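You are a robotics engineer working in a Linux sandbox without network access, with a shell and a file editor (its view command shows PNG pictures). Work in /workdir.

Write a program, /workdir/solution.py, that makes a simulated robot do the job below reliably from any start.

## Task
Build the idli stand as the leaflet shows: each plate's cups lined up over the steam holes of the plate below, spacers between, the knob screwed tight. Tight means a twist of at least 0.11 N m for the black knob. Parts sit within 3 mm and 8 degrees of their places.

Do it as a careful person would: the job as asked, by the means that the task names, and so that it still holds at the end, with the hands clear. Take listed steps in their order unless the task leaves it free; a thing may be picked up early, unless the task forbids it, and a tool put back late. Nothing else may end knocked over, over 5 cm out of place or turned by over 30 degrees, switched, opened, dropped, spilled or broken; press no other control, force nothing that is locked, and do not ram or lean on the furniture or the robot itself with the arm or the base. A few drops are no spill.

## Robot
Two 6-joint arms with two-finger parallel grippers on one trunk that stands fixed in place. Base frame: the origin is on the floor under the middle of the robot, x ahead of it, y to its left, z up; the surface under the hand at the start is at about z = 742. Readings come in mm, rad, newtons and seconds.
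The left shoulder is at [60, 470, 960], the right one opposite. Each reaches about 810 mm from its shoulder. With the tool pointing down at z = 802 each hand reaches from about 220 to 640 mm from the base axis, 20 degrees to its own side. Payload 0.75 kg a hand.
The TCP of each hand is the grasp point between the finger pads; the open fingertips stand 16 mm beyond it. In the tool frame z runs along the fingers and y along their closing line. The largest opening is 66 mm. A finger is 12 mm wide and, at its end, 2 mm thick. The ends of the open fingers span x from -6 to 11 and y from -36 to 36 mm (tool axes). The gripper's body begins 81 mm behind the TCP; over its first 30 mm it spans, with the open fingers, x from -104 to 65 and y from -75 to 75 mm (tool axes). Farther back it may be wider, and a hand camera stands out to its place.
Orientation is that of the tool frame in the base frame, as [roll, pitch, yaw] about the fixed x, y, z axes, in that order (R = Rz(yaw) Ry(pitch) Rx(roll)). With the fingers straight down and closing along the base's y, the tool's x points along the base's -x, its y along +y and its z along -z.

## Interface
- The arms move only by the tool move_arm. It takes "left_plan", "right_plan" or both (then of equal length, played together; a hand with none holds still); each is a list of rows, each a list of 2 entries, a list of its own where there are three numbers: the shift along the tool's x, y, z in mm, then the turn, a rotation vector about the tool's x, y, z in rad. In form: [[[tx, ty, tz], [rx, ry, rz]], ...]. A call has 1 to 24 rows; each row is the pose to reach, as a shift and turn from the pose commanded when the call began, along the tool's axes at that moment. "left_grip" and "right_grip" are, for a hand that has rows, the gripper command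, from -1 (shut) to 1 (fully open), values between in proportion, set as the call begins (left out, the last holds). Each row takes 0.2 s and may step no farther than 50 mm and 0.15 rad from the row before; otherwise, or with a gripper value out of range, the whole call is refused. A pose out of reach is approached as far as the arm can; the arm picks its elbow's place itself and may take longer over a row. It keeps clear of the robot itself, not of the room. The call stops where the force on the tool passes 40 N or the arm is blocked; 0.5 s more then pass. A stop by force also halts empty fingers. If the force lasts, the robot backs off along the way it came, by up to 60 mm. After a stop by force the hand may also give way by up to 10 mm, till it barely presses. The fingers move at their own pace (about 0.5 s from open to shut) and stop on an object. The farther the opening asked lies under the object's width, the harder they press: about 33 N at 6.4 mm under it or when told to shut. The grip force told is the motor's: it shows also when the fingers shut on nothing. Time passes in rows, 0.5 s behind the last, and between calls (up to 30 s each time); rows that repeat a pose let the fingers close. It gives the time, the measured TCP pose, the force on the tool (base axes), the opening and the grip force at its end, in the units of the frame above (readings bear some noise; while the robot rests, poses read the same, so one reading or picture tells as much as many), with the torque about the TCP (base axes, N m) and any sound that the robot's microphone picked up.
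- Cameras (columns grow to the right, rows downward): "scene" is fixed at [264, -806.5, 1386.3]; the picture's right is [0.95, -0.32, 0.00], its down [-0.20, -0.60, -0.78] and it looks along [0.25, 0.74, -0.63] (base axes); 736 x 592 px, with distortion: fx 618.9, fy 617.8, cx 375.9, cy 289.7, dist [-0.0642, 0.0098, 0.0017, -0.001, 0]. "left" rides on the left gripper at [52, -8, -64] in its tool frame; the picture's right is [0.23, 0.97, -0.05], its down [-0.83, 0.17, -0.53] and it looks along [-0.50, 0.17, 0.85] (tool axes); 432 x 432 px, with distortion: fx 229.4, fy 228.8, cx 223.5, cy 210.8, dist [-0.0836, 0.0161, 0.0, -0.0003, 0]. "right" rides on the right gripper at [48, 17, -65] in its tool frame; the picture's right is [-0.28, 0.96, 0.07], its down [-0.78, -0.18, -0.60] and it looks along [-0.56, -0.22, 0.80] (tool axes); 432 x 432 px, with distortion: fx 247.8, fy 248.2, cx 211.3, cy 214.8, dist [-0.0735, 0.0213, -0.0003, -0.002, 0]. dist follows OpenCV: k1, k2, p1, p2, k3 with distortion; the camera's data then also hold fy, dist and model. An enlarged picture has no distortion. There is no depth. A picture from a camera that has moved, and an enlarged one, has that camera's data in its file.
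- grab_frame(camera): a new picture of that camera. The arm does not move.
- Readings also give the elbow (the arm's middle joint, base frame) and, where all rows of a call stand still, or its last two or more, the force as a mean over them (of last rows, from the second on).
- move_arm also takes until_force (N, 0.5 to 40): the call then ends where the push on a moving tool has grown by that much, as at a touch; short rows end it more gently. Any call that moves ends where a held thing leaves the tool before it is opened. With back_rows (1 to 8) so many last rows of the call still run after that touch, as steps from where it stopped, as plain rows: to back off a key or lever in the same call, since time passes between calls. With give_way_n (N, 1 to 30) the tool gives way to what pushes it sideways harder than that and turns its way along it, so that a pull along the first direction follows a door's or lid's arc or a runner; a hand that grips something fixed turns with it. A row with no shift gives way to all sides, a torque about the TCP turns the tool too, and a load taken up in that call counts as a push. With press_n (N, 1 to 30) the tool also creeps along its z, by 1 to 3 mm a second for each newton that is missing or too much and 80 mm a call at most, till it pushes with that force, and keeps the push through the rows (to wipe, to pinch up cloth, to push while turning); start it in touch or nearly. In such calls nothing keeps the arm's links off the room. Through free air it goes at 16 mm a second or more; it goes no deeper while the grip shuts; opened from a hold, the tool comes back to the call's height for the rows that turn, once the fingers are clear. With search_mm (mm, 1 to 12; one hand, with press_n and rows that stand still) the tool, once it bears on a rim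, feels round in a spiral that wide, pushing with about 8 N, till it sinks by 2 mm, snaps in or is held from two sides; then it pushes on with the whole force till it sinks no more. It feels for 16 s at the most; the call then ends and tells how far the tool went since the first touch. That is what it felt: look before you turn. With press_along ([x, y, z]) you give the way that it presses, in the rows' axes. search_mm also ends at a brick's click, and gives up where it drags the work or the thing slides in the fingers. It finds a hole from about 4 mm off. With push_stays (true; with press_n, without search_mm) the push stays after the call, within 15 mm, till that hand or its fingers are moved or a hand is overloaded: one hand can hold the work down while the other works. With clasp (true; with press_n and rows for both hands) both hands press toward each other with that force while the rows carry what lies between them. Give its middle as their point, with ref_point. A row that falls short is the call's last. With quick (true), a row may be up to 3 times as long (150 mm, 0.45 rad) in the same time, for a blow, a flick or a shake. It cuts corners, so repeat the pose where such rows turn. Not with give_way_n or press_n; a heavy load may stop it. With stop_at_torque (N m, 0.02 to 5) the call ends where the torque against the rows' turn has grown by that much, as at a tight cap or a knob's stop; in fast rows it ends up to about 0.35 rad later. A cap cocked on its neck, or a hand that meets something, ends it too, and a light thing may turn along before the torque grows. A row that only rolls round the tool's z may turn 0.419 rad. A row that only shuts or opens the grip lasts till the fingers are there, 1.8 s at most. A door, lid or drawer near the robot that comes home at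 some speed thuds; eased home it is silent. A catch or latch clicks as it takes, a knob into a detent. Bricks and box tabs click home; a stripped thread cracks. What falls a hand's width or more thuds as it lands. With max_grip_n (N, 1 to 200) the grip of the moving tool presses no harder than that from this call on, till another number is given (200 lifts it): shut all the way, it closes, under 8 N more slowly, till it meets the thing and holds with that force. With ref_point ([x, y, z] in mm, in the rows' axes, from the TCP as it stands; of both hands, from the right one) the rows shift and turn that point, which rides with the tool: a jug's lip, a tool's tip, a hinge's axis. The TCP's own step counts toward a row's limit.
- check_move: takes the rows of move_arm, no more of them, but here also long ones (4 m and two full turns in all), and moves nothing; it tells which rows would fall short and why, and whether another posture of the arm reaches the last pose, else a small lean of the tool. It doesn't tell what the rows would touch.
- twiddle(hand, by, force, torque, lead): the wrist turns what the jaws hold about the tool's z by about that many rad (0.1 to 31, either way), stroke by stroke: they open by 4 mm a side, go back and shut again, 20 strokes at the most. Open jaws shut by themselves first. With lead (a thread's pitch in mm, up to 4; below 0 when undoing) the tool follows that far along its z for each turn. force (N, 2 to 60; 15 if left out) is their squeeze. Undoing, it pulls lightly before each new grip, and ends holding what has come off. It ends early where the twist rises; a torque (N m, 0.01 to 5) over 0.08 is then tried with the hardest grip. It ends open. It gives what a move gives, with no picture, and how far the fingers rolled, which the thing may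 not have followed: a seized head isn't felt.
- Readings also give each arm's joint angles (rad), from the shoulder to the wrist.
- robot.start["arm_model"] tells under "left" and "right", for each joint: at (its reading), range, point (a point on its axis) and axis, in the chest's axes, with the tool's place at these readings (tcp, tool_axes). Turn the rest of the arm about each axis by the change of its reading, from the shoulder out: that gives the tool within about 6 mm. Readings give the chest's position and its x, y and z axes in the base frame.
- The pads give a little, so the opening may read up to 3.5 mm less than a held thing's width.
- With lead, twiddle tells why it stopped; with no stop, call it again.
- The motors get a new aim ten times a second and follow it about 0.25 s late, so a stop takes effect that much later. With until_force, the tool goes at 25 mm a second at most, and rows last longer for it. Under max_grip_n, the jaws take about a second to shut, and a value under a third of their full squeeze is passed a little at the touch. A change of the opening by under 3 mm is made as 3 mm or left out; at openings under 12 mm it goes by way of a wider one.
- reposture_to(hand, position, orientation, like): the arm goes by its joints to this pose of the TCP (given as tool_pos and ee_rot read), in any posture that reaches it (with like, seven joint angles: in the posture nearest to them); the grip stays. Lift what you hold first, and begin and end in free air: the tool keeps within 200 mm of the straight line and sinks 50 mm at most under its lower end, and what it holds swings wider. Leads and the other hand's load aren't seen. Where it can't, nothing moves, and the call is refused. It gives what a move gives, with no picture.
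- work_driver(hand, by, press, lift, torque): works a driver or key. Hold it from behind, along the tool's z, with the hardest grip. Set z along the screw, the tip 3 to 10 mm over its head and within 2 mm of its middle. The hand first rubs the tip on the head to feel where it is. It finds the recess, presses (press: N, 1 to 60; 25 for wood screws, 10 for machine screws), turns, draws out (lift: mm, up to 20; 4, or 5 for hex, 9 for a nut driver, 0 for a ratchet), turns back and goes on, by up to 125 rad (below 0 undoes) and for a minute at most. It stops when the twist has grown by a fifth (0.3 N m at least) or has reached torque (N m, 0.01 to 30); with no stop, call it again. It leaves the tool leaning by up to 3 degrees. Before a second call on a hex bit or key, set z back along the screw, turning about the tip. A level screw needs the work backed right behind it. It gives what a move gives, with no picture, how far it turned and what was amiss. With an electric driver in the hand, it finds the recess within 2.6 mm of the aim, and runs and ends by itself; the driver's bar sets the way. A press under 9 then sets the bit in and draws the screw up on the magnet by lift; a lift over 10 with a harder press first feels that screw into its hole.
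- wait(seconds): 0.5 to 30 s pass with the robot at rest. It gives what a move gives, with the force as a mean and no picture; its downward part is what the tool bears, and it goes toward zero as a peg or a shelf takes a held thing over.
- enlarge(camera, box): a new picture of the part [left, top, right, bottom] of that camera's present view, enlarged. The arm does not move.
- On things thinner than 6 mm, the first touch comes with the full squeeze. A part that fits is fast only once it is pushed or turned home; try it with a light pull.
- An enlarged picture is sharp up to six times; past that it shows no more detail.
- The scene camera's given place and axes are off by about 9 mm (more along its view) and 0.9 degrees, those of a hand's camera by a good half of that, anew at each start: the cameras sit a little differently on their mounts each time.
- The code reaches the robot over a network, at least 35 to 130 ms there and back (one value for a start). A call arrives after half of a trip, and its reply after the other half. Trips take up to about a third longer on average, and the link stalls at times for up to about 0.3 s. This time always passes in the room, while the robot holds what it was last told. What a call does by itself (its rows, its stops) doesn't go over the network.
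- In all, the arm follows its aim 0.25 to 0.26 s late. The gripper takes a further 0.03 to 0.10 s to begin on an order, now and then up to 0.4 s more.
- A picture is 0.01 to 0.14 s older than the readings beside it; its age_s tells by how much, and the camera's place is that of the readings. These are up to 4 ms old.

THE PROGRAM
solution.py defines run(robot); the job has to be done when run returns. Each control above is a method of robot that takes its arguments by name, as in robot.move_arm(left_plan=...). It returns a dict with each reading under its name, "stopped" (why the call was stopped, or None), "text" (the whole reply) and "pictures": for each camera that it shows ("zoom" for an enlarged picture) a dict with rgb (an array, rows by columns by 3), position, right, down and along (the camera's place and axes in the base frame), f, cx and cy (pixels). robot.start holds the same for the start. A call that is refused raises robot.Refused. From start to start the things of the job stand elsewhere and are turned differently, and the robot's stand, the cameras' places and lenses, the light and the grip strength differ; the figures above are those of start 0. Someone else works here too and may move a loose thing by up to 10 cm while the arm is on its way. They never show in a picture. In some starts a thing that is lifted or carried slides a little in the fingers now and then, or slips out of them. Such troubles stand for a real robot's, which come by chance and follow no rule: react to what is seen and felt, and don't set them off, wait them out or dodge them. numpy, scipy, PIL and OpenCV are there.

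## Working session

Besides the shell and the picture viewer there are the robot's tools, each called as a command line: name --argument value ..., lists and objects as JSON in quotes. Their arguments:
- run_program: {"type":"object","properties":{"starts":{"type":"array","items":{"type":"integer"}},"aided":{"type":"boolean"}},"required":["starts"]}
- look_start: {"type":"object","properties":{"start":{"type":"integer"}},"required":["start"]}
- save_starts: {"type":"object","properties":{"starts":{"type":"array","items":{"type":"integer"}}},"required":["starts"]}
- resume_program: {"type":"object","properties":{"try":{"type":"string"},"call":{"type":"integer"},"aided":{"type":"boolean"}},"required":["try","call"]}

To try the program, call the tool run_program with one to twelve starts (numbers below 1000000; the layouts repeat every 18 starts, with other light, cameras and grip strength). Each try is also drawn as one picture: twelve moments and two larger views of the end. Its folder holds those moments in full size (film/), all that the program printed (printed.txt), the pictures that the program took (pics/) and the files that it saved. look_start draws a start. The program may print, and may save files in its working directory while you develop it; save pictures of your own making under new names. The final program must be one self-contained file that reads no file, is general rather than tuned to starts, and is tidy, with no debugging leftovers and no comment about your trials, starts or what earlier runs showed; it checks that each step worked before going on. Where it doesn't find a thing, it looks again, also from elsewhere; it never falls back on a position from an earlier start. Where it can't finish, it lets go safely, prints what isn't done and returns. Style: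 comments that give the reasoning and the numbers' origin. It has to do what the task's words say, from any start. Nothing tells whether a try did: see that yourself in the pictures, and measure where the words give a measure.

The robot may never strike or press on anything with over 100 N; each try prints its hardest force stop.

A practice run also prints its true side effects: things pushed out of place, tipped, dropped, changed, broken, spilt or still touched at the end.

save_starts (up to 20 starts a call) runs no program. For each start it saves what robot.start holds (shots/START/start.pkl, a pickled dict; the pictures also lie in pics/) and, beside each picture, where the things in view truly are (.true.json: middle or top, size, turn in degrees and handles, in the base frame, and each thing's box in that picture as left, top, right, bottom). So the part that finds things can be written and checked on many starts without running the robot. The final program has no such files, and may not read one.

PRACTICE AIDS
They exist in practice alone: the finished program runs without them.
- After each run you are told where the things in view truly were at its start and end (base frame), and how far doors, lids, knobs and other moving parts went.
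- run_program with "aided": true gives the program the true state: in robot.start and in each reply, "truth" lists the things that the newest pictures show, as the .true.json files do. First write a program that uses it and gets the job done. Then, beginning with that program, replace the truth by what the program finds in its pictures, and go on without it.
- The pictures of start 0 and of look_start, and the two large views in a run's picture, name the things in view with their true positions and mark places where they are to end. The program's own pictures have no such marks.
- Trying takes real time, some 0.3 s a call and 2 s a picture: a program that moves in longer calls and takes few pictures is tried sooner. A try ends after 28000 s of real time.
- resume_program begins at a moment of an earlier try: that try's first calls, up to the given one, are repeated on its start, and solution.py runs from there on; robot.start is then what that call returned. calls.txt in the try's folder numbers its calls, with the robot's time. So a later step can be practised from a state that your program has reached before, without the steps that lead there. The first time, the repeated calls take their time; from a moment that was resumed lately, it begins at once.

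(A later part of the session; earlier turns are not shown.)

run_program --starts '[50,51,52,53,54,55,1004,2021,3042,40051,500012,600031]'

```text
start 50: the program ran to its end; ended at 1076 s after 926 calls; force stops 0; side effects: none; picture: runs/048_start50/film.png
truly, at the start (base frame, mm): idli stand foot middle [493.0, -11.0, 809.0], turned -82.0 degrees; idli plate middle [526.0, 169.0, 753.0], turned -85.0 degrees; steel spacer middle [294.0, 100.0, 751.0], turned 100.0 degrees; idli plate middle [528.0, -181.0, 753.0], turned -42.0 degrees; steel spacer middle [302.0, 43.0, 751.0], turned -70.0 degrees; idli plate middle [321.0, 296.0, 753.0], turned -15.0 degrees; steel spacer middle [320.0, -144.0, 751.0], turned -87.0 degrees; idli plate middle [395.0, -310.0, 753.0], turned -64.0 degrees; black knob middle [306.0, -23.0, 756.0], turned -76.0 degrees
truly, at the end (base frame, mm): idli stand foot middle [385.0, -48.0, 809.0], turned -86.0 degrees; idli plate middle [385.0, -48.0, 795.0], turned -78.0 degrees; steel spacer middle [385.0, -48.0, 840.0], turned 91.0 degrees; idli plate middle [385.0, -48.0, 766.0], turned -18.0 degrees; steel spacer middle [385.0, -48.0, 812.0], turned -89.0 degrees; idli plate middle [385.0, -48.0, 851.0], turned 41.0 degrees; idli plate middle [385.0, -48.0, 823.0], turned -18.0 degrees; black knob middle [385.0, -48.0, 874.0], turned 111.0 degrees
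Trouble: the right arm did not finish a move (stopped in row 14 (right hand): the held thing left the tool; the commanded pose is now the measured one).
The stand is built and its knob is tight.

start 51: the program ran to its end; ended at 963 s after 846 calls; force stops 0; side effects: none; picture: runs/048_start51/film.png
truly, at the start (base frame, mm): idli stand foot middle [599.0, -34.0, 811.0], turned -76.0 degrees; idli plate middle [522.0, 186.0, 756.0], turned -70.0 degrees; steel spacer middle [449.0, 86.0, 754.0], turned 59.0 degrees; idli plate middle [566.0, -253.0, 756.0], turned -68.0 degrees; steel spacer middle [359.0, -28.0, 754.0], turned -121.0 degrees; idli plate middle [352.0, 206.0, 756.0], turned 26.0 degrees; steel spacer middle [423.0, -109.0, 754.0], turned -104.0 degrees; idli plate middle [397.0, -348.0, 756.0], turned -70.0 degrees; black knob middle [359.0, -127.0, 759.0], turned 159.0 degrees
truly, at the end (base frame, mm): idli stand foot middle [301.0, 9.0, 811.0], turned -15.0 degrees; idli plate middle [301.0, 8.0, 797.0], turned -64.0 degrees; steel spacer middle [301.0, 9.0, 814.0], turned 48.0 degrees; idli plate middle [301.0, 9.0, 851.0], turned -64.0 degrees; steel spacer middle [301.0, 9.0, 787.0], turned -91.0 degrees; idli plate middle [300.0, 9.0, 769.0], turned -3.0 degrees; steel spacer middle [301.0, 8.0, 841.0], turned -87.0 degrees; idli plate middle [301.0, 9.0, 824.0], turned -4.0 degrees; black knob middle [301.0, 9.0, 873.0], turned 82.0 degrees
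Trouble: a spacer is not seen where it was.
The stand is built and its knob is tight.

start 52: the program ran to its end; ended at 942 s after 811 calls; force stops 0; side effects: none; picture: runs/048_start52/film.png
truly, at the start (base frame, mm): idli stand foot middle [443.0, -13.0, 812.0], turned -106.0 degrees; idli plate middle [510.0, 154.0, 754.0], turned -107.0 degrees; steel spacer middle [374.0, 172.0, 751.0], turned -118.0 degrees; idli plate middle [519.0, -233.0, 754.0], turned -51.0 degrees; steel spacer middle [370.0, 112.0, 751.0], turned -27.0 degrees; idli plate middle [412.0, 289.0, 754.0], turned 31.0 degrees; steel spacer middle [289.0, -95.0, 751.0], turned -99.0 degrees; idli plate middle [376.0, -310.0, 754.0], turned -50.0 degrees; black knob middle [310.0, -164.0, 757.0], turned -93.0 degrees
truly, at the end (base frame, mm): idli stand foot middle [315.0, 9.0, 812.0], turned -98.0 degrees; idli plate middle [315.0, 8.0, 768.0], turned -137.0 degrees; steel spacer middle [315.0, 9.0, 815.0], turned -132.0 degrees; idli plate middle [315.0, 9.0, 826.0], turned -17.0 degrees; steel spacer middle [315.0, 9.0, 786.0], turned -42.0 degrees; idli plate middle [315.0, 9.0, 797.0], turned 42.0 degrees; steel spacer middle [315.0, 9.0, 844.0], turned -96.0 degrees; idli plate middle [315.0, 9.0, 854.0], turned -79.0 degrees; black knob middle [315.0, 9.0, 878.0], turned -69.0 degrees
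The stand is built and its knob is tight.

start 53: the program ran to its end; ended at 1016 s after 807 calls; force stops 0; side effects: none; picture: runs/048_start53/film.png
truly, at the start (base frame, mm): idli stand foot middle [469.0, 30.0, 803.0], turned -85.0 degrees; idli plate middle [535.0, 231.0, 748.0], turned -78.0 degrees; steel spacer middle [303.0, 156.0, 746.0], turned 174.0 degrees; idli plate middle [555.0, -145.0, 748.0], turned 0.0 degrees; steel spacer middle [347.0, 68.0, 746.0], turned -93.0 degrees; idli plate middle [364.0, 361.0, 748.0], turned -26.0 degrees; steel spacer middle [345.0, -21.0, 746.0], turned -145.0 degrees; idli plate middle [437.0, -292.0, 748.0], turned -78.0 degrees; black knob middle [365.0, -139.0, 751.0], turned -118.0 degrees
truly, at the end (base frame, mm): idli stand foot middle [397.0, 75.0, 803.0], turned -86.0 degrees; idli plate middle [398.0, 75.0, 762.0], turned -108.0 degrees; steel spacer middle [397.0, 76.0, 806.0], turned -170.0 degrees; idli plate middle [397.0, 75.0, 789.0], turned 71.0 degrees; steel spacer middle [397.0, 75.0, 833.0], turned -80.0 degrees; idli plate middle [397.0, 76.0, 816.0], turned -109.0 degrees; steel spacer middle [397.0, 76.0, 779.0], turned -134.0 degrees; idli plate middle [397.0, 75.0, 843.0], turned 70.0 degrees; black knob middle [397.0, 75.0, 865.0], turned -79.0 degrees
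The stand is built and its knob is tight.

start 54: the program ran to its end; ended at 962 s after 806 calls; force stops 0; side effects: none; picture: runs/048_start54/film.png
truly, at the start (base frame, mm): idli stand foot middle [493.0, -49.0, 808.0], turned -9.0 degrees; idli plate middle [507.0, 101.0, 752.0], turned -77.0 degrees; steel spacer middle [344.0, 114.0, 750.0], turned 44.0 degrees; idli plate middle [509.0, -240.0, 752.0], turned -27.0 degrees; steel spacer middle [372.0, 131.0, 750.0], turned 6.0 degrees; idli plate middle [439.0, 274.0, 752.0], turned -4.0 degrees; steel spacer middle [266.0, -149.0, 750.0], turned -101.0 degrees; idli plate middle [328.0, -366.0, 752.0], turned -75.0 degrees; black knob middle [295.0, -5.0, 755.0], turned -92.0 degrees
truly, at the end (base frame, mm): idli stand foot middle [328.0, -6.0, 808.0], turned 8.0 degrees; idli plate middle [328.0, -6.0, 765.0], turned -104.0 degrees; steel spacer middle [328.0, -6.0, 783.0], turned -17.0 degrees; idli plate middle [328.0, -5.0, 793.0], turned -44.0 degrees; steel spacer middle [328.0, -6.0, 811.0], turned -17.0 degrees; idli plate middle [328.0, -6.0, 821.0], turned 16.0 degrees; idli plate middle [328.0, -6.0, 849.0], turned -45.0 degrees; black knob middle [328.0, -6.0, 872.0], turned -28.0 degrees
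The stand is built and its knob is tight.

start 55: the program ran to its end; ended at 966 s after 800 calls; force stops 0; side effects: none; picture: runs/048_start55/film.png
truly, at the start (base frame, mm): idli stand foot middle [556.0, -162.0, 817.0], turned -109.0 degrees; idli plate middle [554.0, 50.0, 759.0], turned -79.0 degrees; steel spacer middle [335.0, 21.0, 756.0], turned -54.0 degrees; idli plate middle [504.0, -367.0, 759.0], turned -19.0 degrees; steel spacer middle [285.0, -114.0, 756.0], turned -52.0 degrees; idli plate middle [415.0, 170.0, 759.0], turned 7.0 degrees; steel spacer middle [372.0, -342.0, 756.0], turned -81.0 degrees; idli plate middle [307.0, -450.0, 759.0], turned -76.0 degrees; black knob middle [319.0, -288.0, 762.0], turned 18.0 degrees; leaflet middle [743.0, -171.0, 874.0], turned -99.0 degrees
truly, at the end (base frame, mm): idli stand foot middle [406.0, -70.0, 817.0], turned -97.0 degrees; idli plate middle [407.0, -70.0, 773.0], turned -92.0 degrees; steel spacer middle [406.0, -70.0, 791.0], turned -71.0 degrees; idli plate middle [407.0, -70.0, 831.0], turned 26.0 degrees; steel spacer middle [406.0, -70.0, 820.0], turned -68.0 degrees; idli plate middle [406.0, -70.0, 802.0], turned -34.0 degrees; idli plate middle [406.0, -70.0, 859.0], turned -35.0 degrees; black knob middle [406.0, -70.0, 883.0], turned 94.0 degrees
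The stand is built and its knob is tight.

start 1004: the program ran to its end; ended at 1051 s after 891 calls; force stops 0; side effects: none; picture: runs/048_start1004/film.png
truly, at the start (base frame, mm): idli stand foot middle [493.0, -11.0, 809.0], turned -82.0 degrees; idli plate middle [526.0, 169.0, 753.0], turned -85.0 degrees; steel spacer middle [294.0, 100.0, 751.0], turned 100.0 degrees; idli plate middle [528.0, -181.0, 753.0], turned -42.0 degrees; steel spacer middle [302.0, 43.0, 751.0], turned -70.0 degrees; idli plate middle [321.0, 296.0, 753.0], turned -15.0 degrees; steel spacer middle [320.0, -144.0, 751.0], turned -87.0 degrees; idli plate middle [394.0, -310.0, 753.0], turned -64.0 degrees; black knob middle [306.0, -23.0, 756.0], turned -76.0 degrees
truly, at the end (base frame, mm): idli stand foot middle [381.0, -46.0, 809.0], turned -84.0 degrees; idli plate middle [381.0, -46.0, 795.0], turned -77.0 degrees; steel spacer middle [381.0, -46.0, 840.0], turned 96.0 degrees; idli plate middle [381.0, -46.0, 766.0], turned -16.0 degrees; steel spacer middle [380.0, -47.0, 812.0], turned -86.0 degrees; idli plate middle [380.0, -46.0, 851.0], turned 44.0 degrees; steel spacer middle [380.0, -47.0, 784.0], turned -68.0 degrees; idli plate middle [381.0, -46.0, 823.0], turned -16.0 degrees; black knob middle [381.0, -46.0, 874.0], turned 117.0 degrees
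The stand is built and its knob is tight.

start 2021: the program ran to its end; ended at 997 s after 831 calls; force stops 0; side effects: none; picture: runs/048_start2021/film.png
truly, at the start (base frame, mm): idli stand foot middle [474.0, 27.0, 802.0], turned -94.0 degrees; idli plate middle [548.0, 200.0, 747.0], turned -74.0 degrees; steel spacer middle [259.0, 151.0, 744.0], turned -46.0 degrees; idli plate middle [539.0, -175.0, 747.0], turned -33.0 degrees; steel spacer middle [392.0, 84.0, 744.0], turned -50.0 degrees; idli plate middle [363.0, 382.0, 747.0], turned -5.0 degrees; steel spacer middle [310.0, -133.0, 744.0], turned -50.0 degrees; idli plate middle [330.0, -271.0, 747.0], turned -83.0 degrees; black knob middle [331.0, 60.0, 750.0], turned 127.0 degrees
truly, at the end (base frame, mm): idli stand foot middle [411.0, -72.0, 802.0], turned -112.0 degrees; idli plate middle [411.0, -72.0, 815.0], turned -143.0 degrees; steel spacer middle [411.0, -72.0, 833.0], turned -94.0 degrees; idli plate middle [410.0, -72.0, 760.0], turned -21.0 degrees; steel spacer middle [410.0, -72.0, 805.0], turned -35.0 degrees; idli plate middle [411.0, -72.0, 843.0], turned 36.0 degrees; idli plate middle [411.0, -72.0, 788.0], turned -81.0 degrees; black knob middle [411.0, -72.0, 866.0], turned 65.0 degrees
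Trouble: the left arm did not finish a move (stopped in row 1 (left hand): the held thing left the tool; the commanded pose is now the measured one).
Trouble: a spacer is not seen where it was.
The stand is built and its knob is tight.

start 3042: the program ran to its end; ended at 1047 s after 890 calls; force stops 0; side effects: none; picture: runs/048_start3042/film.png
truly, at the start (base frame, mm): idli stand foot middle [493.0, -49.0, 808.0], turned -9.0 degrees; idli plate middle [507.0, 101.0, 752.0], turned -77.0 degrees; steel spacer middle [344.0, 114.0, 750.0], turned 44.0 degrees; idli plate middle [509.0, -240.0, 752.0], turned -27.0 degrees; steel spacer middle [372.0, 131.0, 750.0], turned 6.0 degrees; idli plate middle [439.0, 274.0, 752.0], turned -4.0 degrees; steel spacer middle [266.0, -149.0, 750.0], turned -101.0 degrees; idli plate middle [328.0, -366.0, 752.0], turned -75.0 degrees; black knob middle [295.0, -5.0, 755.0], turned -92.0 degrees
truly, at the end (base frame, mm): idli stand foot middle [329.0, -6.0, 808.0], turned 7.0 degrees; idli plate middle [329.0, -6.0, 765.0], turned -105.0 degrees; steel spacer middle [329.0, -6.0, 783.0], turned -19.0 degrees; idli plate middle [329.0, -5.0, 793.0], turned -45.0 degrees; steel spacer middle [329.0, -6.0, 811.0], turned -21.0 degrees; idli plate middle [329.0, -6.0, 821.0], turned 15.0 degrees; idli plate middle [329.0, -6.0, 849.0], turned -46.0 degrees; black knob middle [329.0, -6.0, 872.0], turned -78.0 degrees
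Trouble: a knob is not seen where it was.
The stand is built and its knob is tight.

start 40051: the program ran to its end; ended at 1120 s after 1069 calls; force stops 0; side effects: none; picture: runs/048_start40051/film.png
truly, at the start (base frame, mm): idli stand foot middle [556.0, -162.0, 817.0], turned -109.0 degrees; idli plate middle [554.0, 50.0, 759.0], turned -79.0 degrees; steel spacer middle [335.0, 21.0, 756.0], turned -54.0 degrees; idli plate middle [504.0, -367.0, 759.0], turned -19.0 degrees; steel spacer middle [285.0, -114.0, 756.0], turned -52.0 degrees; idli plate middle [415.0, 170.0, 759.0], turned 7.0 degrees; steel spacer middle [372.0, -341.0, 756.0], turned -81.0 degrees; idli plate middle [307.0, -450.0, 759.0], turned -76.0 degrees; black knob middle [319.0, -288.0, 762.0], turned 18.0 degrees; leaflet middle [743.0, -171.0, 874.0], turned -99.0 degrees
truly, at the end (base frame, mm): idli stand foot middle [403.0, -74.0, 817.0], turned -92.0 degrees; idli plate middle [402.0, -74.0, 773.0], turned -85.0 degrees; steel spacer middle [402.0, -74.0, 791.0], turned -51.0 degrees; idli plate middle [403.0, -74.0, 831.0], turned 34.0 degrees; steel spacer middle [402.0, -74.0, 820.0], turned -61.0 degrees; idli plate middle [402.0, -74.0, 802.0], turned -26.0 degrees; idli plate middle [402.0, -75.0, 859.0], turned -26.0 degrees; black knob middle [403.0, -74.0, 883.0], turned 103.0 degrees
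Trouble: the stand cannot be made out where it was.
Trouble: the left arm did not finish a move (stopped in row 6 (left hand): the held thing left the tool; the commanded pose is now the measured one).
Trouble: the right arm did not finish a move (stopped in row 24 (right hand): the held thing left the tool; the commanded pose is now the measured one).
The stand is built and its knob is tight.

start 500012: the program ran to its end; ended at 1062 s after 875 calls; force stops 0; side effects: none; picture: runs/048_start500012/film.png
truly, at the start (base frame, mm): idli stand foot middle [559.0, -51.0, 798.0], turned 7.0 degrees; idli plate middle [521.0, 142.0, 741.0], turned -94.0 degrees; steel spacer middle [283.0, -3.0, 739.0], turned -127.0 degrees; idli plate middle [493.0, -258.0, 741.0], turned -49.0 degrees; steel spacer middle [424.0, -28.0, 739.0], turned 132.0 degrees; idli plate middle [332.0, 218.0, 741.0], turned 11.0 degrees; steel spacer middle [340.0, -238.0, 739.0], turned 60.0 degrees; idli plate middle [338.0, -385.0, 741.0], turned -76.0 degrees; black knob middle [272.0, -46.0, 744.0], turned 79.0 degrees
truly, at the end (base frame, mm): idli stand foot middle [382.0, 62.0, 798.0], turned 22.0 degrees; idli plate middle [382.0, 63.0, 783.0], turned -63.0 degrees; steel spacer middle [382.0, 62.0, 773.0], turned -103.0 degrees; idli plate middle [383.0, 63.0, 812.0], turned -4.0 degrees; steel spacer middle [382.0, 61.0, 801.0], turned 91.0 degrees; idli plate middle [382.0, 62.0, 755.0], turned -2.0 degrees; idli plate middle [383.0, 62.0, 840.0], turned 55.0 degrees; black knob middle [382.0, 62.0, 864.0], turned -153.0 degrees
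Trouble: a plate is not seen where it was.
The stand is built and its knob is tight.

start 600031: the program ran to its end; ended at 851 s after 769 calls; force stops 0; side effects: none; picture: runs/048_start600031/film.png
truly, at the start (base frame, mm): idli stand foot middle [556.0, -162.0, 817.0], turned -109.0 degrees; idli plate middle [554.0, 50.0, 759.0], turned -79.0 degrees; steel spacer middle [335.0, 21.0, 756.0], turned -54.0 degrees; idli plate middle [504.0, -367.0, 759.0], turned -19.0 degrees; steel spacer middle [285.0, -114.0, 756.0], turned -52.0 degrees; idli plate middle [415.0, 170.0, 759.0], turned 7.0 degrees; steel spacer middle [372.0, -342.0, 756.0], turned -81.0 degrees; idli plate middle [307.0, -450.0, 759.0], turned -76.0 degrees; black knob middle [319.0, -288.0, 762.0], turned 18.0 degrees
truly, at the end (base frame, mm): idli stand foot middle [405.0, -74.0, 817.0], turned -95.0 degrees; idli plate middle [405.0, -74.0, 773.0], turned -89.0 degrees; steel spacer middle [405.0, -73.0, 791.0], turned -65.0 degrees; idli plate middle [404.0, -73.0, 831.0], turned 30.0 degrees; steel spacer middle [405.0, -73.0, 820.0], turned -68.0 degrees; idli plate middle [405.0, -73.0, 802.0], turned -30.0 degrees; idli plate middle [404.0, -73.0, 859.0], turned -30.0 degrees; black knob middle [405.0, -74.0, 883.0], turned 120.0 degrees
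The stand is built and its knob is tight.
```

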